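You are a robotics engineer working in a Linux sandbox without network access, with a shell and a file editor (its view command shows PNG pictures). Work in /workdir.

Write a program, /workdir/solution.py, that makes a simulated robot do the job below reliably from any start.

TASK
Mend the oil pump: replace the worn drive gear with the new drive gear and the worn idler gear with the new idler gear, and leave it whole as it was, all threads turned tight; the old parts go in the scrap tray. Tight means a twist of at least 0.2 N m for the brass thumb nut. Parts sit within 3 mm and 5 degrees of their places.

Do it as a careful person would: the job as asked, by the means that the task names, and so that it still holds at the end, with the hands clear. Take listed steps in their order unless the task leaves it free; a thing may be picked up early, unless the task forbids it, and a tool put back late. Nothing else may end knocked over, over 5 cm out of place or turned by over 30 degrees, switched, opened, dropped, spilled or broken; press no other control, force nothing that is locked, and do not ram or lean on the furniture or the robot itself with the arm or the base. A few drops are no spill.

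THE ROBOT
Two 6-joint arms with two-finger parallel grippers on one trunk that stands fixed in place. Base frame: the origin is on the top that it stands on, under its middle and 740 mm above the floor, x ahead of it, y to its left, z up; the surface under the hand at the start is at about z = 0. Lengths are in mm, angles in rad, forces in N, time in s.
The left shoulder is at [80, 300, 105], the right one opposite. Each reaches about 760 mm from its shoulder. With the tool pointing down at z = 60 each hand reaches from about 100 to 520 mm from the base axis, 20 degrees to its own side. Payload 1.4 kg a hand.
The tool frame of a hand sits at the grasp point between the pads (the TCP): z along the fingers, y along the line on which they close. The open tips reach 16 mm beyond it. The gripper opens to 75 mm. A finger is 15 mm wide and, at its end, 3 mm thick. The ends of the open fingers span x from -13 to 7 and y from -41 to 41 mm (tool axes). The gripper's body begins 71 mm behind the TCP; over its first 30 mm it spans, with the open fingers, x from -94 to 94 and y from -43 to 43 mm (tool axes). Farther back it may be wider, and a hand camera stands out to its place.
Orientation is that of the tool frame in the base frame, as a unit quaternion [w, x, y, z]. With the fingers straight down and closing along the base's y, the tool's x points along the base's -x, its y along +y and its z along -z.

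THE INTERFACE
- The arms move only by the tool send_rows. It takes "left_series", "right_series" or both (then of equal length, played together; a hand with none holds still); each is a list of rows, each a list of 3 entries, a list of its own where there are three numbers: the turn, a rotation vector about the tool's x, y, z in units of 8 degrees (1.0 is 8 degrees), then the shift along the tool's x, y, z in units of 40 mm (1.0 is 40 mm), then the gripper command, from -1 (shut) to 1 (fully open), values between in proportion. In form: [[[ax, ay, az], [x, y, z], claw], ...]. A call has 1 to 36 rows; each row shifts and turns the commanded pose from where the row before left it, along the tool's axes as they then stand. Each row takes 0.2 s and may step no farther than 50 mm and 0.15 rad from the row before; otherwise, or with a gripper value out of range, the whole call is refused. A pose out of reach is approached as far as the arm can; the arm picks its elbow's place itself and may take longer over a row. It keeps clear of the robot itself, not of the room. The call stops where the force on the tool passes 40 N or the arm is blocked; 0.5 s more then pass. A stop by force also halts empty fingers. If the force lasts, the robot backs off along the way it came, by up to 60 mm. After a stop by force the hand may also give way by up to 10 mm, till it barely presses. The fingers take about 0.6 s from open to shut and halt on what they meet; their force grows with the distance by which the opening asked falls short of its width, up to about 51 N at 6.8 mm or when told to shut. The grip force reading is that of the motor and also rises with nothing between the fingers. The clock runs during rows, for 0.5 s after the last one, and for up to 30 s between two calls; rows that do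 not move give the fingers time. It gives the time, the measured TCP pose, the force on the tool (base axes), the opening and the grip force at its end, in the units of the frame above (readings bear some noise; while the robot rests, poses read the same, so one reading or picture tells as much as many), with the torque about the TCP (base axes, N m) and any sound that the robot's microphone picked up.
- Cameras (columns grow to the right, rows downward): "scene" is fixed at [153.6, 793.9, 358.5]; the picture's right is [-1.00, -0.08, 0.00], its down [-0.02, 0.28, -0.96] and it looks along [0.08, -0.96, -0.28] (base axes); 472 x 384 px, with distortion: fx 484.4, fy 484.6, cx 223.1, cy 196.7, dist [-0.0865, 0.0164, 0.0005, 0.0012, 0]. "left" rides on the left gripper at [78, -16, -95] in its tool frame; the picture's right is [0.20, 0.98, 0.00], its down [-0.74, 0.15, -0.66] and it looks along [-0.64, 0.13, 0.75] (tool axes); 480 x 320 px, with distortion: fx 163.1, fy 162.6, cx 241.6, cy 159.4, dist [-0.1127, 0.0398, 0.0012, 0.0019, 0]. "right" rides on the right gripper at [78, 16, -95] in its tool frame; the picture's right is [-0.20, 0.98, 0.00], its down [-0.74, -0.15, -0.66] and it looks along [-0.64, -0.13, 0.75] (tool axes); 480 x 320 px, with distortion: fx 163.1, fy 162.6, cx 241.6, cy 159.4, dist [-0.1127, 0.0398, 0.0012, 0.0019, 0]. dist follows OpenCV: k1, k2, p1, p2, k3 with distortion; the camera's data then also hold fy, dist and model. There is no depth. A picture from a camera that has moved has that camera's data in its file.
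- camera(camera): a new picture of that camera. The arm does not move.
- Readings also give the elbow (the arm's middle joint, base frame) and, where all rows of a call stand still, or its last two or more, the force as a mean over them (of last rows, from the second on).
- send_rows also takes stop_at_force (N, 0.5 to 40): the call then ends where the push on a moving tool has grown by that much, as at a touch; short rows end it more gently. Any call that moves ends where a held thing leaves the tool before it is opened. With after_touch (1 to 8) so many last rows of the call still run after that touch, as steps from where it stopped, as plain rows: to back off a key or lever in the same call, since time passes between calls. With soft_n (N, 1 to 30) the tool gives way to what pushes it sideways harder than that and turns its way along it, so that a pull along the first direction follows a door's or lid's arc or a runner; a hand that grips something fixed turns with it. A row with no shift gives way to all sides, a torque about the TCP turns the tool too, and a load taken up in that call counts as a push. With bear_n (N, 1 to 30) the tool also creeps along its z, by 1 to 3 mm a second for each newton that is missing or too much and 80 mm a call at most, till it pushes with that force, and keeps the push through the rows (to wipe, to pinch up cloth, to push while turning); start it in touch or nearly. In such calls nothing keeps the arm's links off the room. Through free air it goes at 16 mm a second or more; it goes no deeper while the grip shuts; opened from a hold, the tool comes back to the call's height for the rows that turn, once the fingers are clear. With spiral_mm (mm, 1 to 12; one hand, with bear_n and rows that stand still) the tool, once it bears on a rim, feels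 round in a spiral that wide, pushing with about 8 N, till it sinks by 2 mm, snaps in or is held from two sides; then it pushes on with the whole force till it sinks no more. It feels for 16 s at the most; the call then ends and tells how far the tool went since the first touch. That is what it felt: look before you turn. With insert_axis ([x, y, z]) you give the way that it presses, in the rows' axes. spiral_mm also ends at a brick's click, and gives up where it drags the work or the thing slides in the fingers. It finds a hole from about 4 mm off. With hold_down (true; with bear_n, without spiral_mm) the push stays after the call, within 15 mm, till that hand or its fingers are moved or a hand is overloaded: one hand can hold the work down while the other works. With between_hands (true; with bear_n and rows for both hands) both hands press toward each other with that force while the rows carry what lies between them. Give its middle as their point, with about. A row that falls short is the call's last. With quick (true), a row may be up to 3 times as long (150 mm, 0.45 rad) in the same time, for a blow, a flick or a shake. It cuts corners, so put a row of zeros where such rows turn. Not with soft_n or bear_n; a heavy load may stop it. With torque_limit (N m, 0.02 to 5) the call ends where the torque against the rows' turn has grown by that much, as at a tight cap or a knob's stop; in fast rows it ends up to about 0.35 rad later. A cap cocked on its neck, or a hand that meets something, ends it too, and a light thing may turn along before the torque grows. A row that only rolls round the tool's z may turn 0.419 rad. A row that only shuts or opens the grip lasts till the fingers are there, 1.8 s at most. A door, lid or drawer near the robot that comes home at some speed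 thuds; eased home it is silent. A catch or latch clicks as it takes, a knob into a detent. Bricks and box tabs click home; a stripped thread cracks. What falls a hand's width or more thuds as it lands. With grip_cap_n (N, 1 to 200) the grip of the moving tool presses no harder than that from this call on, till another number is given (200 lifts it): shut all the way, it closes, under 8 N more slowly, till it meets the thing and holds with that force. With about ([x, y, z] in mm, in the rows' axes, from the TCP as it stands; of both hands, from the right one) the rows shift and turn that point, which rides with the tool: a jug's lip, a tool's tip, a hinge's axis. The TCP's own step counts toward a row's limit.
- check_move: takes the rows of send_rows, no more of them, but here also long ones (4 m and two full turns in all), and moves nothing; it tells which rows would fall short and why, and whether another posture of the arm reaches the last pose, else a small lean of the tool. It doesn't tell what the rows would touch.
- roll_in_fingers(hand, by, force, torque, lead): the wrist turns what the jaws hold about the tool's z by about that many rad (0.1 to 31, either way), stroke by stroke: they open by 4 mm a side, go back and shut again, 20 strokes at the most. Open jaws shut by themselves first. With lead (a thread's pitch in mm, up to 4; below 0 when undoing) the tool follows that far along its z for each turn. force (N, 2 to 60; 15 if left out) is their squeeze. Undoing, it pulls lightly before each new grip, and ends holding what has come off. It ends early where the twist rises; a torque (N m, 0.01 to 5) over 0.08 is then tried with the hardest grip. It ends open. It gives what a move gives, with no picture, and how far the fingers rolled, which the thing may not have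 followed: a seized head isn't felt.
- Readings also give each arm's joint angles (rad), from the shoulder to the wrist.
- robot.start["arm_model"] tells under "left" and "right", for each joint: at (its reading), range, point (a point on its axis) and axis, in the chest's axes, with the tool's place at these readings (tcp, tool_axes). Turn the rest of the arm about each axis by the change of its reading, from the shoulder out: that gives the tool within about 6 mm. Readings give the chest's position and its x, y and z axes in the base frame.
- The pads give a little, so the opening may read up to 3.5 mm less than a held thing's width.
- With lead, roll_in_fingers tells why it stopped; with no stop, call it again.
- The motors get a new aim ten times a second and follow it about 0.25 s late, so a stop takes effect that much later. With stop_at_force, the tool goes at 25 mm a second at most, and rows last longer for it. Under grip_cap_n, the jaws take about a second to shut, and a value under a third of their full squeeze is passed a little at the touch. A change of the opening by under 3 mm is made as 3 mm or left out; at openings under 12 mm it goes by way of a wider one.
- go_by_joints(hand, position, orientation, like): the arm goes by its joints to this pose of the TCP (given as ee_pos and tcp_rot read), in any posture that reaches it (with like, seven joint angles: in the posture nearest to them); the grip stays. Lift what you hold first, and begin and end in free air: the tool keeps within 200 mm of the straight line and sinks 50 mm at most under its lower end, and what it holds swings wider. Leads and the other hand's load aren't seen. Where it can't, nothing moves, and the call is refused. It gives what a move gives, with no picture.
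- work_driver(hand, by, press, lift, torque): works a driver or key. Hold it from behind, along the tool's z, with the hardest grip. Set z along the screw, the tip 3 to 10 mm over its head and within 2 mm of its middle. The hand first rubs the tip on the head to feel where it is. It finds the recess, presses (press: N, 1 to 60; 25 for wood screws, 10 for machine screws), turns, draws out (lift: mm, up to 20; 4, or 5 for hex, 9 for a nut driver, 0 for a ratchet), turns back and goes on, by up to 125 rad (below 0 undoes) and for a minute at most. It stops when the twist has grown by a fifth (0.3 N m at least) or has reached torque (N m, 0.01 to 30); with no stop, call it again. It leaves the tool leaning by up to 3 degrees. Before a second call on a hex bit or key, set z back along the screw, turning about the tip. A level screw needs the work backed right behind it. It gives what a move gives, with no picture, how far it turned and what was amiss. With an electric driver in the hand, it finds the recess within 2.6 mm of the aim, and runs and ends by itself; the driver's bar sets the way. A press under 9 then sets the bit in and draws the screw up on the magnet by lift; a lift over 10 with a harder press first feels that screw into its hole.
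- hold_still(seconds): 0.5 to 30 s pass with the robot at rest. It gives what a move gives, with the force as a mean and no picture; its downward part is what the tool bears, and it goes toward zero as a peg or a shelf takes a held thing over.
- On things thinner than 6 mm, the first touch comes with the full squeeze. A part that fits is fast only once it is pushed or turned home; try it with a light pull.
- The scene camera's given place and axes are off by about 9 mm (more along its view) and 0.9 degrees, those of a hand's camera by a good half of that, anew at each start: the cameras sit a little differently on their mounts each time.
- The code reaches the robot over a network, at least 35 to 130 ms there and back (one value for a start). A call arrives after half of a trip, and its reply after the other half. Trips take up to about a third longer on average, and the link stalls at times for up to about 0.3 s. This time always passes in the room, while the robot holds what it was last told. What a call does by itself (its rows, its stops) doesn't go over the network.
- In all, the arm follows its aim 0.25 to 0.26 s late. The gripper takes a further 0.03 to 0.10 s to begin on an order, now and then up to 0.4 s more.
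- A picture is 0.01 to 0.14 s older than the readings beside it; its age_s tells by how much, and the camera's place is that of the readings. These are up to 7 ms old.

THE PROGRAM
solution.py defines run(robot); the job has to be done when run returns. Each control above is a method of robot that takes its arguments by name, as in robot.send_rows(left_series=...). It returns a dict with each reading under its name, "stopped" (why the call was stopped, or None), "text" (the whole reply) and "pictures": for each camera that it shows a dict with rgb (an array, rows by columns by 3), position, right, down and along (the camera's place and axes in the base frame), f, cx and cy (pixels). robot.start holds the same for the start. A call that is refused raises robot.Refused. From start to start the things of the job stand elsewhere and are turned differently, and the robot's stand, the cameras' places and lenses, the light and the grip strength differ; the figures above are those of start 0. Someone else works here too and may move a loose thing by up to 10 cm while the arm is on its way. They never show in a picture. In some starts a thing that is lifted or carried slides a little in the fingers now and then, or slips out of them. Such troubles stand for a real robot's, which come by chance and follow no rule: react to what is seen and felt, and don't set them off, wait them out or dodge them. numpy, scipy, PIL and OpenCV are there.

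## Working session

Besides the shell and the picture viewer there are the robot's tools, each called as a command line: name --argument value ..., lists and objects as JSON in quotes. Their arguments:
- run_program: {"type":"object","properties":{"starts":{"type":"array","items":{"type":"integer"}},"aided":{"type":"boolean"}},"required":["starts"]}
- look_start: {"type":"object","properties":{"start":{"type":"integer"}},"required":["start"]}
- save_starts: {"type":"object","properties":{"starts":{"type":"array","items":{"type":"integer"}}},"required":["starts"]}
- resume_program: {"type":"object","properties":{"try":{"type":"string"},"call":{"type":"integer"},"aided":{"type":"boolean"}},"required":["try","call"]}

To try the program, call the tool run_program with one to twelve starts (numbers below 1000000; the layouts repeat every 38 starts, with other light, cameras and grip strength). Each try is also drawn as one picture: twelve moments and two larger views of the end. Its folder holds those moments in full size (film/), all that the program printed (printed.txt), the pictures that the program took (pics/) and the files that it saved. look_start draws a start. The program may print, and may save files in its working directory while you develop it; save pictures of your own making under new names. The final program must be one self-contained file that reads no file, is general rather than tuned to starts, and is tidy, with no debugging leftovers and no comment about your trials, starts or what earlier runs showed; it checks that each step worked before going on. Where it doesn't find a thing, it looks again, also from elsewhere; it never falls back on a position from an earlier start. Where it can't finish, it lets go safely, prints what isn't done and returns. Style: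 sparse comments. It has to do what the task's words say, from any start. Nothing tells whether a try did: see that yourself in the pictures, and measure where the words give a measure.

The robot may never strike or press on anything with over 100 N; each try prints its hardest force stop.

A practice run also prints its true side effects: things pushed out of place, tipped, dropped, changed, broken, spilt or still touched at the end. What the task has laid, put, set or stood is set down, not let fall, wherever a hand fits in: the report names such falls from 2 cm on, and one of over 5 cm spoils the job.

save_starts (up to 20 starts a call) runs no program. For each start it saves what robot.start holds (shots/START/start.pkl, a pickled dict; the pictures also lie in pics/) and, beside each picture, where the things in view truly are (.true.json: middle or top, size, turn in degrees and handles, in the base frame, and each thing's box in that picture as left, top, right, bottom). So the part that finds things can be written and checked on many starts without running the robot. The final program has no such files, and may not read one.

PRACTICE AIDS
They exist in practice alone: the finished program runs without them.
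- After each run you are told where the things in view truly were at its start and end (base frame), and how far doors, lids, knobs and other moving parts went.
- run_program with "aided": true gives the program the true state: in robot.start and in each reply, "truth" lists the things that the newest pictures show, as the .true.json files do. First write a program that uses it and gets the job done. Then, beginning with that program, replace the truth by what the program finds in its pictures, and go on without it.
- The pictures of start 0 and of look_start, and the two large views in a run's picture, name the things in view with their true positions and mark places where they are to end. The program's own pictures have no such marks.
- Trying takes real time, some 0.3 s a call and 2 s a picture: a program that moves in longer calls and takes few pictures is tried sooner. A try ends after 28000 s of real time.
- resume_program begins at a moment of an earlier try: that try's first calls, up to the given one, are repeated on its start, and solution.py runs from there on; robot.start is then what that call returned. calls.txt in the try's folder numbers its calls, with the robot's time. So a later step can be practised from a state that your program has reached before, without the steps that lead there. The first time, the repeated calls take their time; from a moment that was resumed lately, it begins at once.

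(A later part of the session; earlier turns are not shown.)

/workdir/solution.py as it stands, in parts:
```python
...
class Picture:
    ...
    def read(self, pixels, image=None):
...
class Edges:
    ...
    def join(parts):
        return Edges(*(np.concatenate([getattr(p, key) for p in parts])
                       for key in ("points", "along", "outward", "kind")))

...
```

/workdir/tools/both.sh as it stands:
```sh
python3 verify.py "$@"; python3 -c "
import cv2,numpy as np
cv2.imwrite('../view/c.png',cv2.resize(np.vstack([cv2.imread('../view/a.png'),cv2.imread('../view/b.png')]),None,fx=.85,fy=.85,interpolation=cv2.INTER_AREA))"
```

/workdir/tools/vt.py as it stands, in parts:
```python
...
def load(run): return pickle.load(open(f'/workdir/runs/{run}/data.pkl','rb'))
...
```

View /workdir/view/c.png

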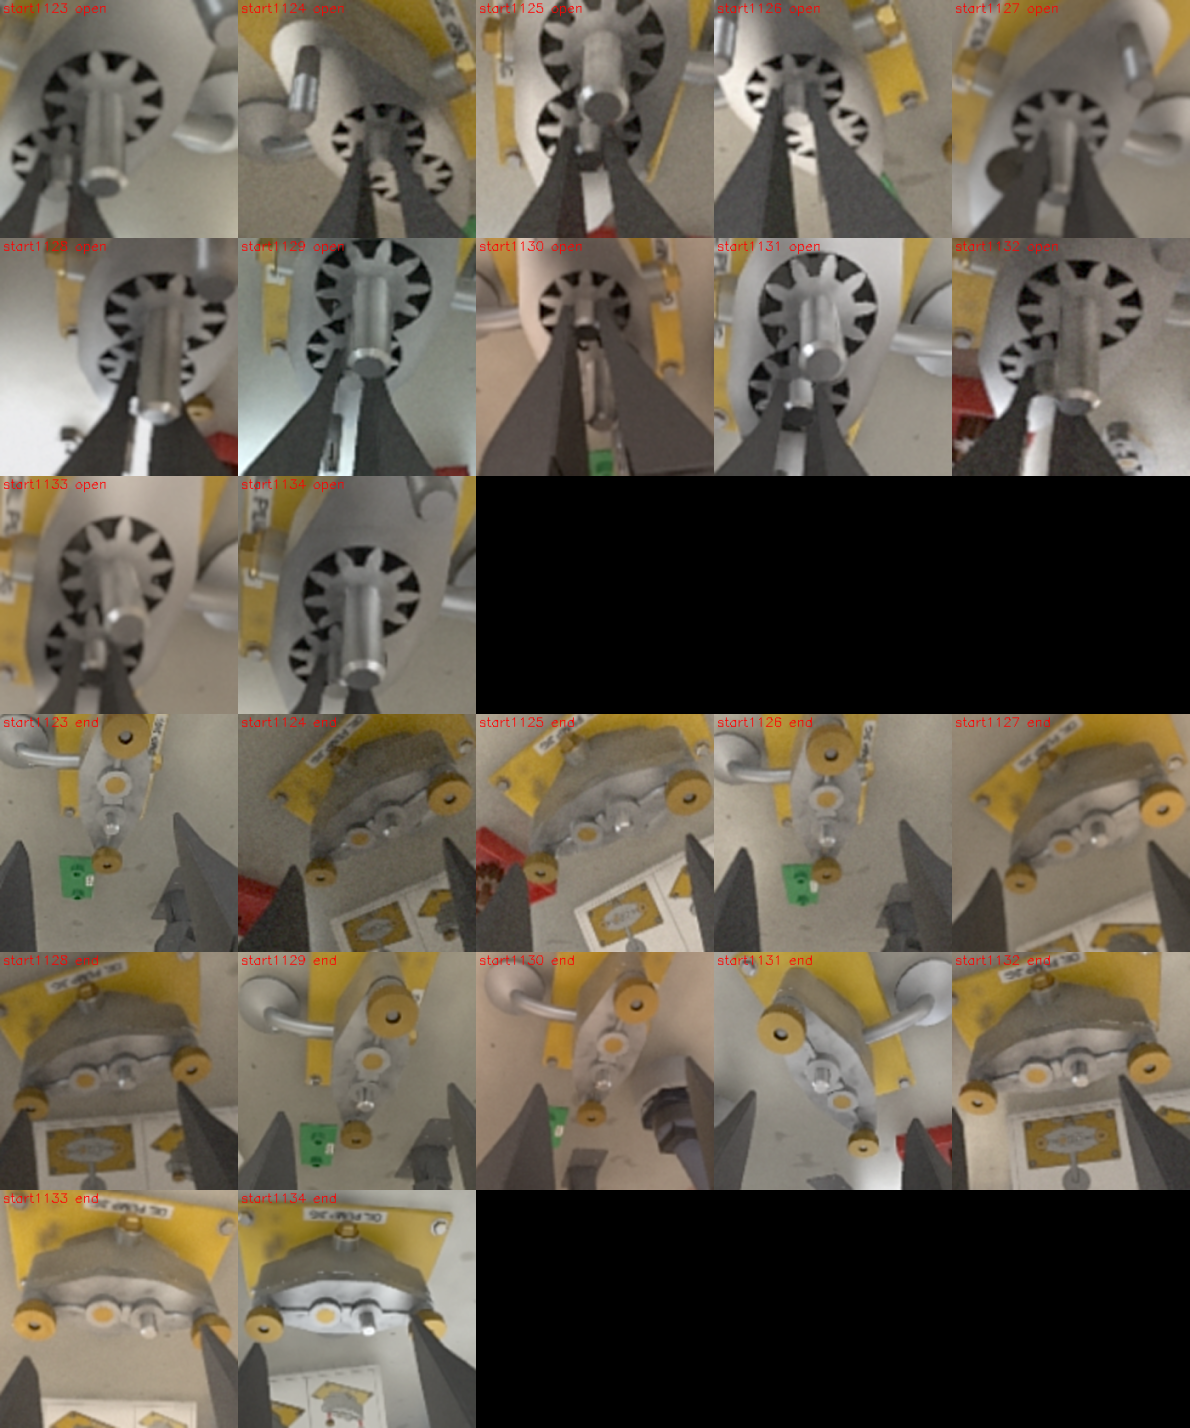

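run_program --starts '[1135,1136,1137,1138,1139,1140,1141,1142,1143,1144,1145,1146]'

```text
start 1135: the program ran to its end; ended at 963 s after 505 calls; force stops 0; side effects: none; picture: runs/092_start1135/film.png
truly, at the start (base frame, mm): new drive gear middle [301.0, 92.0, 34.0], turned -43.0 degrees; new idler gear middle [308.0, 406.0, 25.0], turned 12.0 degrees; pump cover middle [170.0, 50.0, 79.0], turned -90.0 degrees; brass thumb nut middle [170.0, 112.0, 95.0], turned -90.0 degrees; brass thumb nut middle [170.0, -12.0, 95.0], turned -90.0 degrees; worn drive gear middle [170.0, 66.0, 69.0], turned -90.0 degrees; scrap tray middle [287.0, -156.0, 15.0], turned -113.0 degrees; leaflet middle [536.0, -13.0, 133.0], turned -87.0 degrees
truly, at the end (base frame, mm): new drive gear middle [170.0, 66.0, 69.0], turned -90.0 degrees; pump cover middle [170.0, 50.0, 79.0], turned -90.0 degrees; brass thumb nut middle [170.0, 112.0, 95.0], turned 33.0 degrees; brass thumb nut middle [170.0, -12.0, 95.0], turned -24.0 degrees; worn drive gear middle [263.0, -178.0, 38.0], turned -172.0 degrees; worn idler gear middle [318.0, -133.0, 29.0], turned -130.0 degrees; scrap tray middle [287.0, -156.0, 15.0], turned -113.0 degrees; exhaust valve box middle [-90.0, -350.0, 14.0], turned -96.0 degrees
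A thumb nut is tight: the twist reads 0.49 N m.
A thumb nut is tight: the twist reads 0.62 N m.
The pump is mended.

start 1136: the program ran to its end; ended at 4875 s after 1626 calls; force stops 0; side effects: none; picture: runs/092_start1136/film.png
truly, at the start (base frame, mm): new drive gear middle [388.0, 155.0, 34.0], turned 160.0 degrees; new idler gear middle [236.0, 84.0, 25.0], turned -91.0 degrees; pump cover middle [220.0, -50.0, 79.0], turned -90.0 degrees; brass thumb nut middle [220.0, 12.0, 95.0], turned -90.0 degrees; brass thumb nut middle [220.0, -112.0, 95.0], turned -90.0 degrees; worn drive gear middle [220.0, -34.0, 69.0], turned -90.0 degrees; scrap tray top [366.0, -271.0, 4.0], turned -99.0 degrees; scrap tray middle [366.0, -271.0, 15.0], turned -99.0 degrees; leaflet middle [588.0, 23.0, 133.0], turned -91.0 degrees
truly, at the end (base frame, mm): new drive gear middle [220.0, -34.0, 69.0], turned 126.0 degrees; pump cover middle [220.0, -50.0, 79.0], turned -90.0 degrees; brass thumb nut middle [220.0, 12.0, 95.0], turned 35.0 degrees; brass thumb nut middle [220.0, -112.0, 95.0], turned 2.0 degrees; worn drive gear middle [344.0, -237.0, 21.0], turned 149.0 degrees; worn idler gear middle [392.0, -247.0, 29.0], turned -152.0 degrees; scrap tray top [367.0, -273.0, 4.0], turned -100.0 degrees; exhaust valve box middle [-40.0, -450.0, 14.0], turned -96.0 degrees; scrap tray middle [367.0, -273.0, 15.0], turned -100.0 degrees
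Trying to take the cover off: the cover slipped out
Trying to fit the new drive gear: the new drive gear slipped out
Trying to fit the new idler gear: the new idler gear slipped out
Trying to put the cover on: cannot reach the cover
Trying to put the cover on: the cover slipped out
A thumb nut is tight: the twist reads 0.51 N m.
A thumb nut is tight: the twist reads 0.50 N m.
The pump is mended.

start 1137: the program ran to its end; ended at 1014 s after 522 calls; force stops 0; side effects: none; picture: runs/092_start1137/film.png
truly, at the start (base frame, mm): new drive gear middle [401.0, 237.0, 34.0], turned 155.0 degrees; new idler gear middle [356.0, 9.0, 25.0], turned -98.0 degrees; pump cover middle [270.0, -100.0, 79.0], turned -90.0 degrees; brass thumb nut middle [270.0, -38.0, 95.0], turned -90.0 degrees; brass thumb nut middle [270.0, -162.0, 95.0], turned -90.0 degrees; worn drive gear middle [270.0, -84.0, 69.0], turned -90.0 degrees; scrap tray top [269.0, -348.0, 4.0], turned -61.0 degrees; scrap tray middle [269.0, -348.0, 15.0], turned -61.0 degrees; leaflet middle [634.0, -25.0, 133.0], turned -87.0 degrees
truly, at the end (base frame, mm): new drive gear middle [270.0, -84.0, 69.0], turned 90.0 degrees; new idler gear middle [270.0, -116.0, 60.0], turned -37.0 degrees; pump cover middle [270.0, -100.0, 79.0], turned -90.0 degrees; brass thumb nut middle [270.0, -38.0, 95.0], turned 27.0 degrees; brass thumb nut middle [270.0, -162.0, 95.0], turned -2.0 degrees; worn drive gear middle [239.0, -333.0, 38.0], turned 147.0 degrees; worn idler gear middle [301.0, -366.0, 29.0], turned -43.0 degrees; scrap tray top [269.0, -348.0, 4.0], turned -61.0 degrees; scrap tray middle [269.0, -348.0, 15.0], turned -61.0 degrees; exhaust valve box middle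 [10.0, -500.0, 14.0], turned -96.0 degrees
A thumb nut is tight: the twist reads 0.55 N m.
A thumb nut is tight: the twist reads 0.47 N m.
The pump is mended.

start 1138: the program ran to its end; ended at 1082 s after 569 calls; force stops 0; side effects: none; picture: runs/092_start1138/film.png
truly, at the start (base frame, mm): new drive gear middle [330.0, 86.0, 34.0], turned -150.0 degrees; new idler gear middle [433.0, 229.0, 25.0], turned -177.0 degrees; pump cover middle [220.0, -50.0, 79.0], turned -90.0 degrees; brass thumb nut middle [220.0, 12.0, 95.0], turned -90.0 degrees; brass thumb nut middle [220.0, -112.0, 95.0], turned -90.0 degrees; worn drive gear middle [220.0, -34.0, 69.0], turned -90.0 degrees; scrap tray top [221.0, -382.0, 4.0], turned -104.0 degrees; scrap tray middle [221.0, -382.0, 15.0], turned -104.0 degrees; leaflet middle [450.0, -173.0, 133.0], turned -91.0 degrees; exhaust valve box middle [-40.0, -450.0, 14.0], turned -96.0 degrees
truly, at the end (base frame, mm): new drive gear middle [220.0, -34.0, 69.0], turned 91.0 degrees; pump cover middle [220.0, -50.0, 79.0], turned -90.0 degrees; brass thumb nut middle [220.0, 12.0, 95.0], turned 68.0 degrees; brass thumb nut middle [220.0, -112.0, 95.0], turned -119.0 degrees; worn drive gear middle [198.0, -410.0, 38.0], turned 118.0 degrees; worn idler gear middle [245.0, -360.0, 29.0], turned 133.0 degrees; scrap tray top [221.0, -382.0, 4.0], turned -104.0 degrees; scrap tray middle [221.0, -382.0, 15.0], turned -104.0 degrees; exhaust valve box middle [-40.0, -450.0, 14.0], turned -96.0 degrees; leaflet middle [450.0, -173.0, 133.0], turned -91.0 degrees
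Trying to fit the new idler gear: the new idler gear slipped out
A thumb nut is tight: the twist reads 0.57 N m.
A thumb nut is tight: the twist reads 0.55 N m.
The pump is mended.

start 1139: the program ran to its end; ended at 1093 s after 603 calls; force stops 0; side effects: none; picture: runs/092_start1139/film.png
truly, at the start (base frame, mm): new drive gear middle [368.0, 163.0, 18.0], turned -66.0 degrees; new idler gear middle [193.0, 118.0, 25.0], turned -93.0 degrees; pump cover middle [270.0, -100.0, 79.0], turned -90.0 degrees; brass thumb nut middle [270.0, -38.0, 95.0], turned -90.0 degrees; brass thumb nut middle [270.0, -162.0, 95.0], turned -90.0 degrees; worn drive gear middle [270.0, -84.0, 69.0], turned -90.0 degrees; scrap tray top [261.0, -400.0, 4.0], turned -50.0 degrees; scrap tray middle [261.0, -400.0, 15.0], turned -50.0 degrees; leaflet middle [626.0, -39.0, 133.0], turned -89.0 degrees
truly, at the end (base frame, mm): new drive gear middle [270.0, -84.0, 69.0], turned 126.0 degrees; new idler gear middle [270.0, -116.0, 60.0], turned -72.0 degrees; pump cover middle [270.0, -101.0, 79.0], turned -90.0 degrees; brass thumb nut middle [270.0, -38.0, 95.0], turned -44.0 degrees; brass thumb nut middle [270.0, -162.0, 95.0], turned 28.0 degrees; worn drive gear middle [229.0, -392.0, 38.0], turned 130.0 degrees; worn idler gear middle [292.0, -413.0, 29.0], turned -54.0 degrees; scrap tray top [261.0, -400.0, 4.0], turned -50.0 degrees; scrap tray middle [261.0, -400.0, 15.0], turned -50.0 degrees; exhaust valve box middle [10.0, -500.0, 14.0], turned -96.0 degrees
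Trying to fit the new drive gear: the new drive gear is not where it was
A thumb nut is tight: the twist reads 0.46 N m.
A thumb nut is tight: the twist reads 0.53 N m.
The pump is mended.

start 1140: the program ran to its end; ended at 1096 s after 606 calls; force stops 0; side effects: none; picture: runs/092_start1140/film.png
truly, at the start (base frame, mm): new drive gear middle [261.0, 268.0, 34.0], turned -5.0 degrees; new idler gear middle [192.0, -234.0, 25.0], turned -59.0 degrees; pump cover middle [270.0, -100.0, 79.0], turned -90.0 degrees; brass thumb nut middle [270.0, -38.0, 95.0], turned -90.0 degrees; brass thumb nut middle [270.0, -162.0, 95.0], turned -90.0 degrees; worn drive gear middle [270.0, -84.0, 69.0], turned -90.0 degrees; scrap tray top [203.0, -424.0, 4.0], turned -101.0 degrees; scrap tray middle [203.0, -424.0, 15.0], turned -101.0 degrees; leaflet middle [521.0, -12.0, 133.0], turned -102.0 degrees
truly, at the end (base frame, mm): new drive gear middle [270.0, -84.0, 69.0], turned -125.0 degrees; new idler gear middle [270.0, -116.0, 60.0], turned 179.0 degrees; brass thumb nut middle [270.0, -38.0, 95.0], turned 33.0 degrees; worn drive gear middle [181.0, -453.0, 38.0], turned 105.0 degrees; worn idler gear middle [226.0, -400.0, 29.0], turned -104.0 degrees; scrap tray top [203.0, -424.0, 4.0], turned -101.0 degrees; scrap tray middle [203.0, -424.0, 15.0], turned -101.0 degrees; exhaust valve box middle [10.0, -500.0, 14.0], turned -96.0 degrees
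A thumb nut is tight: the twist reads 0.53 N m.
A thumb nut is tight: the twist reads 0.50 N m.
The pump is mended.

start 1141: the program ran to its end; ended at 925 s after 481 calls; force stops 0; side effects: none; picture: runs/092_start1141/film.png
truly, at the start (base frame, mm): new drive gear middle [348.0, 29.0, 34.0], turned -93.0 degrees; new idler gear middle [347.0, -171.0, 25.0], turned -96.0 degrees; pump cover middle [270.0, -100.0, 79.0], turned -90.0 degrees; brass thumb nut middle [270.0, -38.0, 95.0], turned -90.0 degrees; brass thumb nut middle [270.0, -162.0, 95.0], turned -90.0 degrees; worn drive gear middle [270.0, -84.0, 69.0], turned -90.0 degrees; scrap tray top [233.0, -331.0, 4.0], turned -60.0 degrees; scrap tray middle [233.0, -331.0, 15.0], turned -60.0 degrees; leaflet middle [545.0, 32.0, 133.0], turned -109.0 degrees
truly, at the end (base frame, mm): new drive gear middle [270.0, -84.0, 69.0], turned -90.0 degrees; new idler gear middle [270.0, -116.0, 60.0], turned -37.0 degrees; pump cover middle [270.0, -99.0, 79.0], turned -90.0 degrees; brass thumb nut middle [270.0, -38.0, 95.0], turned 58.0 degrees; brass thumb nut middle [270.0, -162.0, 95.0], turned 30.0 degrees; worn drive gear middle [236.0, -369.0, 38.0], turned 137.0 degrees; worn idler gear middle [236.0, -298.0, 29.0], turned -71.0 degrees; scrap tray top [233.0, -331.0, 4.0], turned -60.0 degrees; scrap tray middle [233.0, -331.0, 15.0], turned -60.0 degrees; exhaust valve box middle [10.0, -500.0, 14.0], turned -96.0 degrees
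A thumb nut is tight: the twist reads 0.50 N m.
A thumb nut is tight: the twist reads 0.57 N m.
The pump is mended.

start 1142: the program ran to its end; ended at 1107 s after 705 calls; force stops 0; side effects: none; picture: runs/092_start1142/film.png
truly, at the start (base frame, mm): new drive gear middle [85.0, 141.0, 34.0], turned 33.0 degrees; new idler gear middle [96.0, -9.0, 25.0], turned 140.0 degrees; pump cover middle [170.0, -150.0, 79.0], turned -90.0 degrees; brass thumb nut middle [170.0, -88.0, 95.0], turned -90.0 degrees; brass thumb nut middle [170.0, -212.0, 95.0], turned -90.0 degrees; worn drive gear middle [170.0, -134.0, 69.0], turned -90.0 degrees; scrap tray top [272.0, -419.0, 4.0], turned -53.0 degrees; scrap tray middle [272.0, -419.0, 15.0], turned -53.0 degrees; leaflet middle [408.0, -43.0, 133.0], turned -84.0 degrees
truly, at the end (base frame, mm): new drive gear middle [170.0, -134.0, 69.0], turned -17.0 degrees; pump cover middle [171.0, -150.0, 79.0], turned -90.0 degrees; brass thumb nut middle [170.0, -88.0, 95.0], turned 38.0 degrees; brass thumb nut middle [170.0, -212.0, 95.0], turned -13.0 degrees; worn drive gear middle [244.0, -411.0, 38.0], turned 176.0 degrees; worn idler gear middle [307.0, -434.0, 29.0], turned -51.0 degrees; scrap tray top [272.0, -419.0, 4.0], turned -53.0 degrees; scrap tray middle [272.0, -419.0, 15.0], turned -53.0 degrees; exhaust valve box middle [-90.0, -550.0, 14.0], turned -96.0 degrees
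A thumb nut is tight: the twist reads 0.46 N m.
A thumb nut is tight: the twist reads 0.51 N m.
The pump is mended.

start 1143: the program ran to its end; ended at 992 s after 545 calls; force stops 0; side effects: none; picture: runs/092_start1143/film.png
truly, at the start (base frame, mm): new drive gear middle [296.0, 327.0, 34.0], turned 125.0 degrees; new idler gear middle [44.0, 84.0, 25.0], turned 158.0 degrees; pump cover middle [220.0, -50.0, 79.0], turned -90.0 degrees; brass thumb nut middle [220.0, 12.0, 95.0], turned -90.0 degrees; brass thumb nut middle [220.0, -112.0, 95.0], turned -90.0 degrees; worn drive gear middle [220.0, -34.0, 69.0], turned -90.0 degrees; scrap tray top [356.0, -298.0, 4.0], turned -72.0 degrees; scrap tray middle [356.0, -298.0, 15.0], turned -72.0 degrees; leaflet middle [513.0, 37.0, 133.0], turned -90.0 degrees
truly, at the end (base frame, mm): new drive gear middle [220.0, -34.0, 69.0], turned 90.0 degrees; pump cover middle [221.0, -50.0, 79.0], turned -90.0 degrees; brass thumb nut middle [220.0, 12.0, 95.0], turned -91.0 degrees; brass thumb nut middle [220.0, -112.0, 95.0], turned 35.0 degrees; worn drive gear middle [332.0, -277.0, 38.0], turned 160.0 degrees; worn idler gear middle [384.0, -321.0, 29.0], turned -167.0 degrees; scrap tray top [356.0, -298.0, 4.0], turned -72.0 degrees; scrap tray middle [356.0, -298.0, 15.0], turned -72.0 degrees; exhaust valve box middle [-40.0, -450.0, 14.0], turned -96.0 degrees
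A thumb nut is tight: the twist reads 0.56 N m.
A thumb nut is tight: the twist reads 0.55 N m.
The pump is mended.

start 1144: the program ran to its end; ended at 963 s after 537 calls; force stops 0; side effects: none; picture: runs/092_start1144/film.png
truly, at the start (base frame, mm): new drive gear middle [445.0, -9.0, 34.0], turned -60.0 degrees; new idler gear middle [435.0, 191.0, 25.0], turned -113.0 degrees; pump cover middle [320.0, -150.0, 79.0], turned -90.0 degrees; brass thumb nut middle [320.0, -88.0, 95.0], turned -90.0 degrees; brass thumb nut middle [320.0, -212.0, 95.0], turned -90.0 degrees; worn drive gear middle [320.0, -134.0, 69.0], turned -90.0 degrees; scrap tray top [236.0, -354.0, 4.0], turned -88.0 degrees; scrap tray middle [236.0, -354.0, 15.0], turned -88.0 degrees; leaflet middle [616.0, -80.0, 133.0], turned -84.0 degrees; exhaust valve box middle [60.0, -550.0, 14.0], turned -96.0 degrees
truly, at the end (base frame, mm): new drive gear middle [320.0, -134.0, 69.0], turned -85.0 degrees; new idler gear middle [320.0, -166.0, 60.0], turned 138.0 degrees; pump cover middle [321.0, -150.0, 79.0], turned -90.0 degrees; brass thumb nut middle [320.0, -88.0, 95.0], turned -30.0 degrees; brass thumb nut middle [320.0, -212.0, 95.0], turned 67.0 degrees; worn drive gear middle [221.0, -386.0, 38.0], turned 130.0 degrees; worn idler gear middle [254.0, -325.0, 29.0], turned 13.0 degrees; scrap tray top [236.0, -354.0, 4.0], turned -88.0 degrees; scrap tray middle [236.0, -354.0, 15.0], turned -88.0 degrees; exhaust valve box middle [60.0, -550.0, 14.0], turned -96.0 degrees
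A thumb nut is tight: the twist reads 0.60 N m.
A thumb nut is tight: the twist reads 0.46 N m.
The pump is mended.

start 1145: the program ran to its end; ended at 1248 s after 612 calls; force stops 0; side effects: none; picture: runs/092_start1145/film.png
truly, at the start (base frame, mm): new drive gear middle [436.0, 199.0, 34.0], turned -85.0 degrees; new idler gear middle [208.0, -112.0, 25.0], turned 48.0 degrees; pump cover middle [320.0, -150.0, 79.0], turned -90.0 degrees; brass thumb nut middle [320.0, -88.0, 95.0], turned -90.0 degrees; brass thumb nut middle [320.0, -212.0, 95.0], turned -90.0 degrees; worn drive gear middle [320.0, -134.0, 69.0], turned -90.0 degrees; scrap tray top [252.0, -371.0, 4.0], turned -120.0 degrees; scrap tray middle [252.0, -371.0, 15.0], turned -120.0 degrees; leaflet middle [572.0, -133.0, 133.0], turned -70.0 degrees; exhaust valve box middle [60.0, -550.0, 14.0], turned -96.0 degrees
truly, at the end (base frame, mm): new drive gear middle [320.0, -134.0, 69.0], turned -162.0 degrees; new idler gear middle [320.0, -166.0, 60.0], turned 72.0 degrees; pump cover middle [320.0, -150.0, 79.0], turned -90.0 degrees; brass thumb nut middle [320.0, -88.0, 95.0], turned -15.0 degrees; brass thumb nut middle [320.0, -212.0, 95.0], turned 25.0 degrees; worn drive gear middle [224.0, -391.0, 38.0], turned -142.0 degrees; worn idler gear middle [285.0, -356.0, 29.0], turned 2.0 degrees; scrap tray top [252.0, -371.0, 4.0], turned -120.0 degrees; scrap tray middle [252.0, -371.0, 15.0], turned -120.0 degrees; exhaust valve box middle [60.0, -550.0, 14.0], turned -96.0 degrees
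Trying to fit the new drive gear: the new drive gear slipped out
Trying to fit the new drive gear: the left arm was stopped: stopped in row 36 (left hand): the arm was blocked; the commanded pose is now the measured one
Trying to fit the new drive gear: the left arm was stopped: stopped in row 8 (left hand): the arm was blocked; the commanded pose is now the measured one
A thumb nut is tight: the twist reads 0.48 N m.
A thumb nut is tight: the twist reads 0.55 N m.
The pump is mended.

start 1146: the program ran to its end; ended at 948 s after 499 calls; force stops 0; side effects: none; picture: runs/092_start1146/film.png
truly, at the start (base frame, mm): new drive gear middle [214.0, 126.0, 34.0], turned -66.0 degrees; new idler gear middle [303.0, 17.0, 25.0], turned 162.0 degrees; pump cover middle [320.0, -150.0, 79.0], turned -90.0 degrees; brass thumb nut middle [320.0, -88.0, 95.0], turned -90.0 degrees; brass thumb nut middle [320.0, -212.0, 95.0], turned -90.0 degrees; worn drive gear middle [320.0, -134.0, 69.0], turned -90.0 degrees; scrap tray top [286.0, -469.0, 4.0], turned -113.0 degrees; leaflet middle [587.0, -204.0, 133.0], turned -111.0 degrees; scrap tray middle [286.0, -469.0, 15.0], turned -113.0 degrees; exhaust valve box middle [60.0, -550.0, 14.0], turned -96.0 degrees
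truly, at the end (base frame, mm): new drive gear middle [320.0, -134.0, 69.0], turned -89.0 degrees; new idler gear middle [320.0, -166.0, 60.0], turned -145.0 degrees; pump cover middle [320.0, -150.0, 79.0], turned -90.0 degrees; brass thumb nut middle [320.0, -212.0, 95.0], turned -8.0 degrees; worn drive gear middle [285.0, -438.0, 38.0], turned 122.0 degrees; worn idler gear middle [293.0, -505.0, 29.0], turned -25.0 degrees; scrap tray top [286.0, -469.0, 4.0], turned -113.0 degrees; scrap tray middle [286.0, -469.0, 15.0], turned -113.0 degrees; exhaust valve box middle [60.0, -550.0, 14.0], turned -96.0 degrees
A thumb nut is tight: the twist reads 0.61 N m.
A thumb nut is tight: the twist reads 0.57 N m.
The pump is mended.
```

```bash
cd /workdir; cmp solution.py exp/final_091.py && echo same; cd tools; sh both.sh 092 170,50 220,-50 270,-100 220,-50 270,-100 270,-100 270,-100 170,-150 220,-50 320,-150 320,-150 320,-150; python3 - <<'E'
import json,glob
run='/workdir/runs/092_start1145'
L=open(run+'/calls.txt').read().split('\n');cs=[l for l in L if 'camera' in l]
fs=sorted(glob.glob(run+'/pics/*.json'),key=lambda f:int(f.split('/')[-1].split('_')[0]))[3:]
for f,c in zip(fs,cs):
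    n=int(c.split()[0])
    if 215<n<345 and 'left' in f:
        j=json.load(open(f));print(f.split('/')[-1][:-10],'c'+' '.join(c.split()[:2]),[round(v) for v in j['position']],end=' | ')
print();print([l for l in L if 'stop' in l or 'block' in l][:4])
E
ls ../runs/092_start1145/film
```

```text
same
314 c274 607.2 [451, 177, 193] | 318 c277 609.7 [448, 176, 174] | 320 c279 611.8 [446, 168, 152] | 323 c282 615.7 [447, 168, 190] | 331 c290 631.8 [164, 160, 227] | 334 c293 636.7 [138, -6, 228] | 338 c296 643.7 [330, 193, 222] | 341 c299 650.7 [283, 46, 260] | 344 c302 658.9 [189, 118, 187] | 347 c305 663.9 [153, -46, 188] | 350 c308 670.8 [354, 145, 182] | 
[]
00_0s.png
01_35s.png
02_80s.png
03_115s.png
04_191s.png
05_296s.png
06_412s.png
07_579s.png
08_820s.png
09_960s.png
10_1122s.png
11_1248s.png
```

View /workdir/view/c.png

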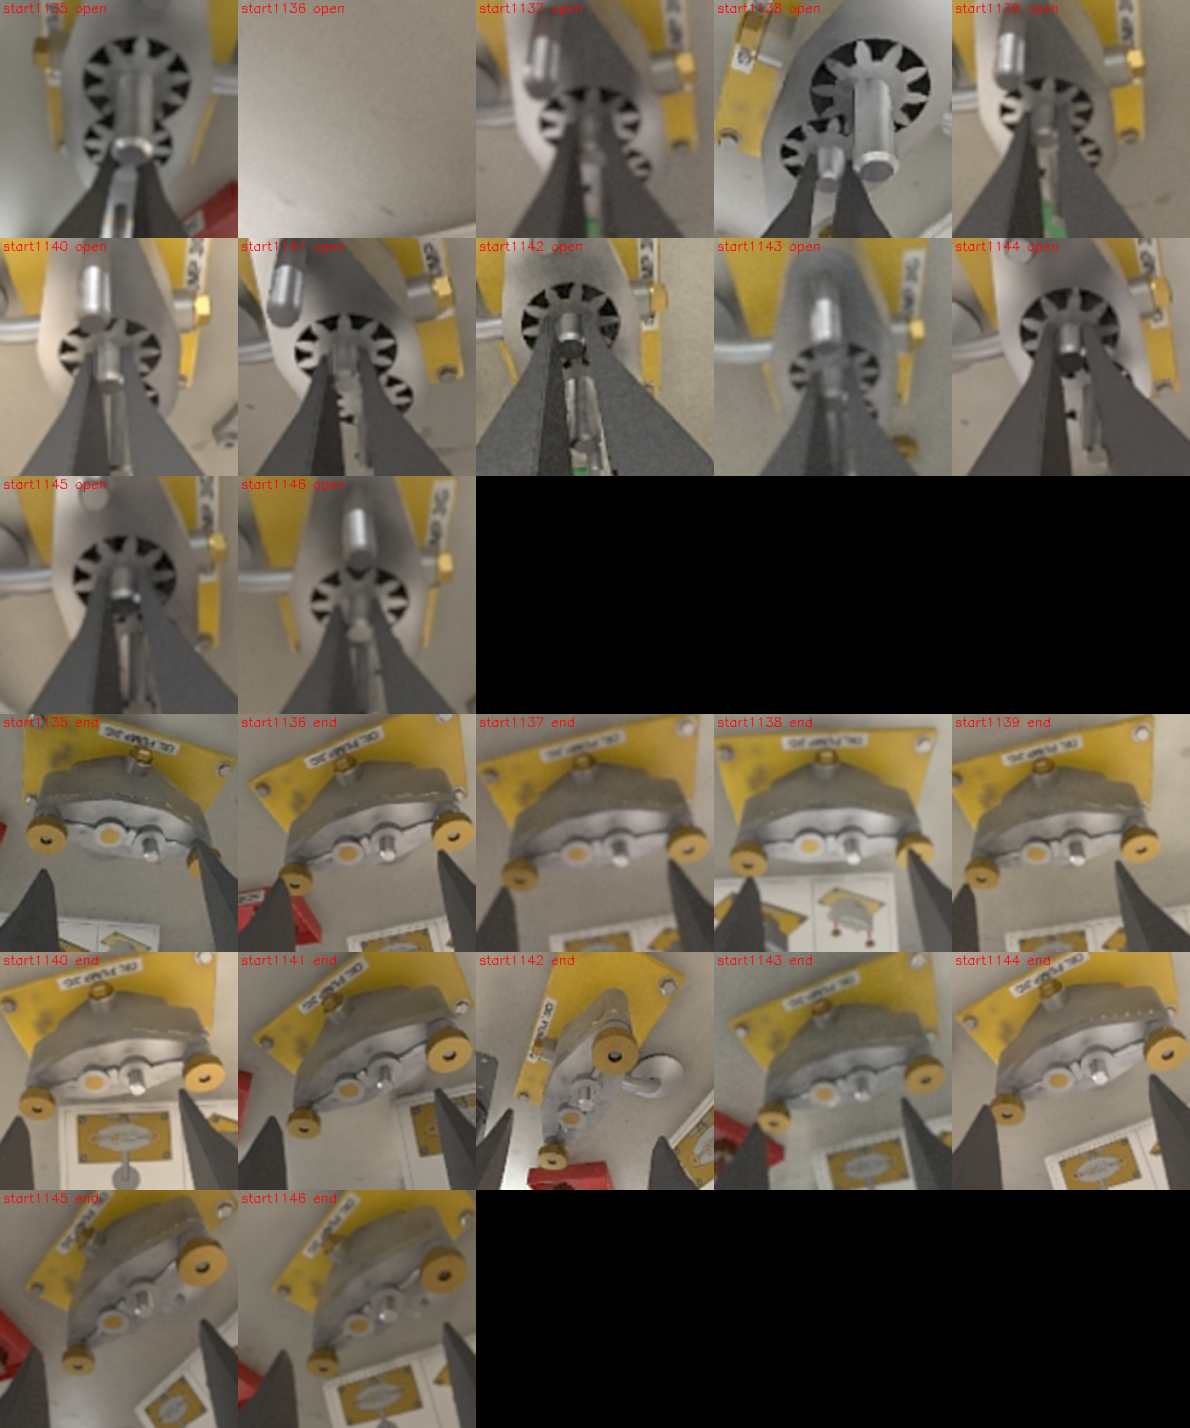

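```bash
cd /workdir && cmp solution.py exp/final_091.py && echo same && wc -l solution.py && ls -d */092_start1136 */092_start1145 2>/dev/null; cat tools/near.py; cat tools/both.sh
```

```text
same
2501 solution.py
runs/092_start1136
runs/092_start1145
"""near.py RUN x y z first_call [count]: crops of the program's own pictures round a point."""
from dev import *
run=sys.argv[1];P=np.array(list(map(float,sys.argv[2:5])));first=int(sys.argv[5]);count=int(sys.argv[6]) if len(sys.argv)>6 else 8
last=int(sys.argv[7]) if len(sys.argv)>7 else 1e9
L=[]
for f in glob.glob(f'/workdir/runs/{run}/pics/*.json'):
    n=int(f.split('/')[-1].split('_')[0])
    if n<first or n>last or 'true' in f: continue
    j=json.load(open(f));j['rgb']=cv2.imread(f[:-5]+'.png')[...,::-1];p=Picture(j);p.rgb=j["rgb"];c=p.project(P)
    if p.shows(c,25): L.append((norm(p.eye-P),n,p,c))
L.sort(key=lambda r:r[0]);ims=[];seen=[]
for d,n,p,c in L:
    if any(norm(p.eye-e)<25 for e in seen): continue
    seen.append(p.eye);r=50;c=np.clip(c,r,p.size-r).astype(int)
    im=cv2.resize(p.rgb[c[1]-r:c[1]+r,c[0]-r:c[0]+r],None,fx=3,fy=3,interpolation=cv2.INTER_CUBIC);cv2.putText(im,f'{n} d{d:.0f}',(3,14),0,.5,(255,0,0),1);ims.append(im)
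    if len(ims)==count: break
while len(ims)%4: ims.append(0*ims[0])
cv2.imwrite('/workdir/view/a.png',np.vstack([np.hstack(ims[i:i+4]) for i in range(0,len(ims),4)])[...,::-1])
python3 verify.py "$@"; python3 -c "
import cv2,numpy as np
cv2.imwrite('../view/c.png',cv2.resize(np.vstack([cv2.imread('../view/a.png'),cv2.imread('../view/b.png')]),None,fx=.85,fy=.85,interpolation=cv2.INTER_AREA))"
```

```bash
cd /workdir && d=$(ls -d */092_start1136 | head -1); ls $d; ls $d/pics | wc -l; ls $d/pics | tail -4; cat $d/printed.txt | tail -60; echo ------; d=$(ls -d */092_start1145 | head -1); cat $d/printed.txt | tail -40; grep -n -i block $d/calls.txt | cut -c1-300
```

```text
calls.txt
film
film.png
pics
printed.txt
solution.py
950
995_right.json
995_right.png
999_left.json
999_left.png
Trying to take the cover off: the cover slipped out
Trying to fit the new drive gear: the new drive gear slipped out
Trying to fit the new idler gear: the new idler gear slipped out
Trying to put the cover on: cannot reach the cover
Trying to put the cover on: the cover slipped out
A thumb nut is tight: the twist reads 0.51 N m.
A thumb nut is tight: the twist reads 0.50 N m.
The pump is mended.
------
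Trying to fit the new drive gear: the new drive gear slipped out
Trying to fit the new drive gear: the left arm was stopped: stopped in row 36 (left hand): the arm was blocked; the commanded pose is now the measured one
Trying to fit the new drive gear: the left arm was stopped: stopped in row 8 (left hand): the arm was blocked; the commanded pose is now the measured one
A thumb nut is tight: the twist reads 0.48 N m.
A thumb nut is tight: the twist reads 0.55 N m.
The pump is mended.
```

```bash
cd /workdir && wc -l runs/092_start1136/calls.txt; head -5 runs/092_start1136/calls.txt | cut -c1-200; ls runs/092_start1136/pics | sed 's/_.*//' | sort -n | uniq | tail -120 | tr '\n' ' '; echo; cat tools/verify.py; sed -n 300,400p runs/092_start1145/calls.txt | cut -c1-160
```

```text
1626 runs/092_start1136/calls.txt
1 2.0 s send_rows
2 4.0 s send_rows
3 4.7 s send_rows
4 4.8 s camera
5 5.8 s send_rows
1192 1196 1199 1202 1205 1208 1212 1215 1217 1219 1225 1228 1231 1233 1235 1238 1240 1242 1248 1252 1255 1259 1262 1270 1273 1276 1279 1282 1285 1288 1292 1295 1301 1304 1306 1309 1311 1320 1326 1329 1331 1340 1343 1346 1349 1352 1355 1358 1361 1364 1366 1369 1371 1374 1376 1385 1395 1398 1401 1404 1408 1411 1414 1419 1422 1425 1429 1432 1435 1438 1441 1444 1448 1451 1454 1457 1460 1462 1465 1473 1476 1479 1482 1486 1489 1492 1495 1498 1502 1505 1508 1521 1524 1527 1530 1533 1536 1539 1542 1545 1547 1550 1552 1555 1563 1567 1570 1572 1575 1577 1580 1635 1638 1640 1643 1645 1648 1694 1697 1700 
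"""verify.py RUN_PREFIX x,y ...: for each try, the last look at the open pump with a gear in the fingers, and the last look of all."""
from dev import *
runs=sorted(glob.glob(f'/workdir/runs/{sys.argv[1]}_*'));places=[tuple(map(float,a.split(','))) for a in sys.argv[2:]]
def load_pic(f):
    j=json.load(open(f));rgb=cv2.imread(f[:-5]+'.png')[...,::-1];p=Picture(dict(j,rgb=rgb));p.rgb=rgb;return p
def cut(p,P,r,text):
    c=np.clip(p.project(P),r,p.size-r).astype(int)
    im=cv2.resize((255*(p.rgb[c[1]-r:c[1]+r,c[0]-r:c[0]+r]/255.)**.7).astype(np.uint8),(280,280),interpolation=cv2.INTER_CUBIC)
    cv2.putText(im,text,(3,14),0,.5,(255,0,0),1);return im
A,B=[],[]
for run,(x,y) in zip(runs,places):
    fs=sorted((f for f in glob.glob(run+'/pics/*.json') if 'true' not in f and 'scene' not in f),key=lambda f:int(f.split('/')[-1].split('_')[0]))
    ps=[load_pic(f) for f in fs[-60:]];idler=np.array([x,y-16,69])
    low=[i for i in range(len(ps)-18) if norm((ps[i].eye-idler)[:2])<130 and 120<ps[i].eye[2]<197 and ps[i].shows(ps[i].project(idler),40)
         and norm(ps[i].project(idler)-[240,150])<45]
    i=low[-1] if low else 0
    A.append(cut(ps[i],idler+[0,10,0],55,run[-9:]+' open'))
    p=max(ps[-3:],key=lambda p:-unit(p.eye-idler)[2]);B.append(cut(p,np.array([x,y,85]),70,run[-9:]+' end'))
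def rows(L):
    L=L+[0*L[0]]*(-len(L)%5);return np.vstack([np.hstack(L[i:i+5]) for i in range(0,len(L),5)])
cv2.imwrite('/workdir/view/a.png',rows(A)[...,::-1]);cv2.imwrite('/workdir/view/b.png',rows(B)[...,::-1])
300 658.1 s send_rows
301 658.9 s send_rows
302 658.9 s camera
303 663.1 s send_rows
304 663.9 s send_rows
305 663.9 s camera
306 670.0 s send_rows
307 670.8 s send_rows
308 670.8 s camera
309 698.6 s send_rows
310 699.4 s go_by_joints
311 700.1 s send_rows
312 701.9 s send_rows
313 706.1 s send_rows
314 706.9 s go_by_joints
315 707.6 s send_rows
316 710.0 s send_rows
317 725.0 s send_rows
318 730.6 s send_rows
319 731.5 s send_rows
320 731.6 s camera
321 732.5 s go_by_joints
322 733.8 s send_rows
323 733.9 s camera
324 735.9 s send_rows
325 736.0 s camera
326 737.5 s send_rows
327 740.2 s send_rows
328 740.3 s camera
329 745.0 s send_rows
330 745.3 s camera
331 747.1 s send_rows
332 749.0 s send_rows
333 749.8 s go_by_joints
334 751.2 s send_rows
335 753.5 s send_rows
336 757.0 s send_rows
337 757.9 s send_rows
338 758.0 s camera
339 762.1 s send_rows
340 762.9 s send_rows
341 762.9 s camera
342 769.3 s send_rows
343 770.1 s send_rows
344 770.1 s camera
345 775.2 s send_rows
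346 775.9 s send_rows
347 776.0 s camera
348 779.5 s send_rows
349 780.2 s send_rows
350 780.3 s camera
351 784.4 s send_rows
352 785.1 s send_rows
353 785.2 s camera
354 790.9 s send_rows
355 791.7 s send_rows
356 791.7 s camera
357 812.6 s send_rows
358 820.2 s send_rows
359 821.4 s send_rows
360 821.4 s camera
361 822.3 s go_by_joints
362 824.1 s send_rows
363 824.1 s camera
364 826.4 s send_rows
365 826.4 s camera
366 827.5 s send_rows
367 830.3 s send_rows
368 830.3 s camera
369 839.3 s send_rows
370 839.4 s camera
371 841.3 s send_rows
372 843.1 s send_rows
373 843.9 s go_by_joints
374 844.8 s send_rows
375 847.2 s send_rows
376 847.2 s camera
377 852.5 s send_rows
378 858.1 s send_rows
379 859.2 s send_rows
380 859.3 s camera
381 860.1 s go_by_joints
382 861.7 s send_rows
383 861.7 s camera
384 863.8 s send_rows
385 863.8 s camera
386 864.9 s send_rows
387 867.5 s send_rows
388 867.6 s camera
389 871.0 s send_rows
390 871.1 s camera
391 872.7 s send_rows
392 873.5 s go_by_joints
393 873.5 s camera
394 875.2 s send_rows
395 875.2 s camera
396 877.3 s send_rows
397 878.5 s send_rows
398 879.6 s send_rows
399 881.0 s send_rows
400 882.5 s send_rows
```

View /workdir/runs/092_start1136/film.png

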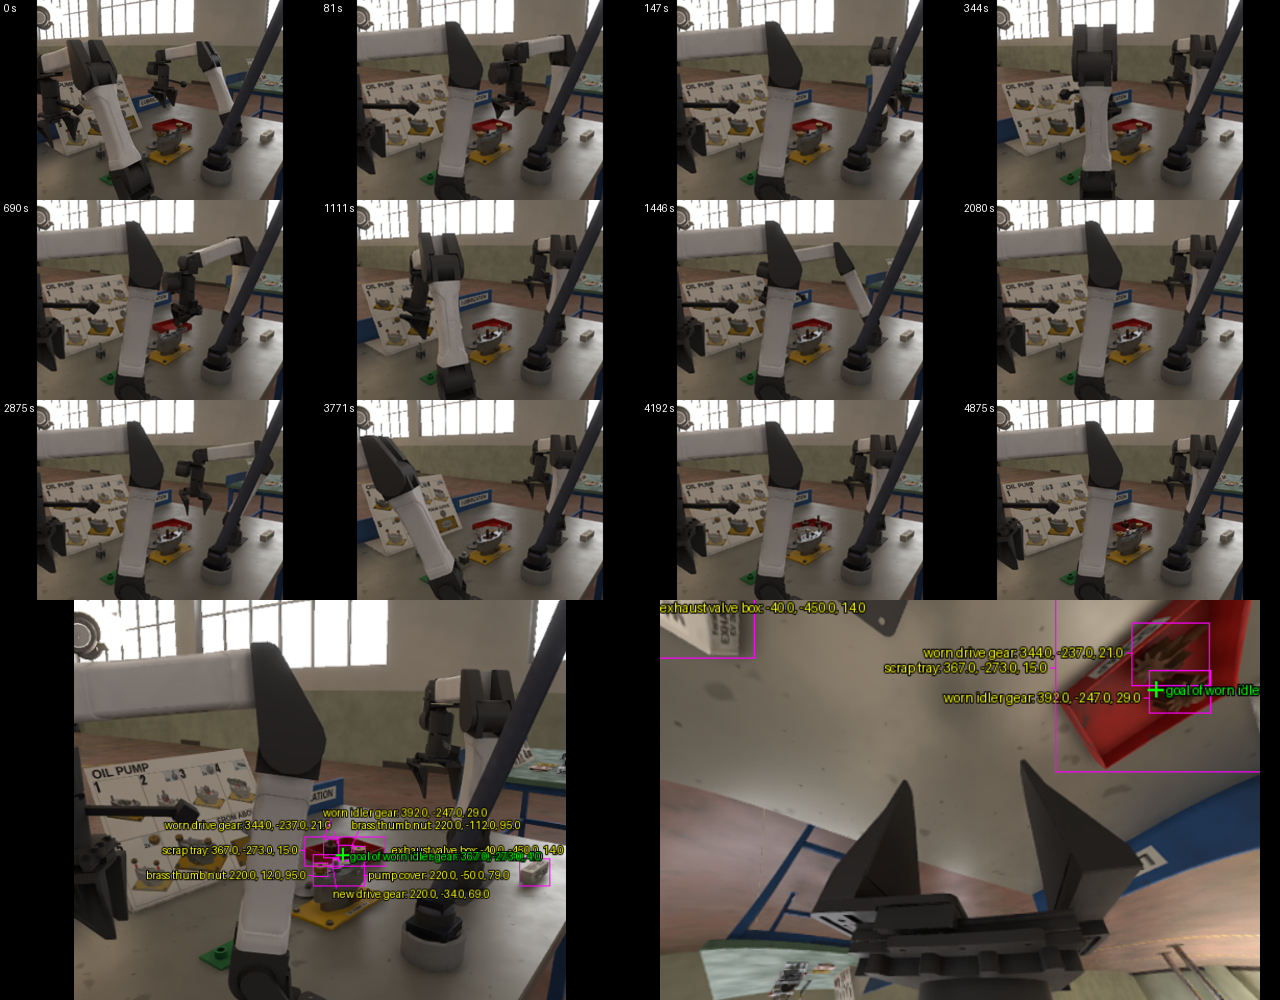

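```bash
cd /workdir/tools && grep -n -E " 3[3-9][0-9][0-9]\.[0-9] s| 4[0-1][0-9][0-9]\.[0-9] s" ../runs/092_start1136/calls.txt | sed -n '1p;$p'; python3 near.py 092_start1136 220 -66 69 1380 12 1560
```

```text
980:980 3303.6 s send_rows
1344:1344 4196.5 s camera
```

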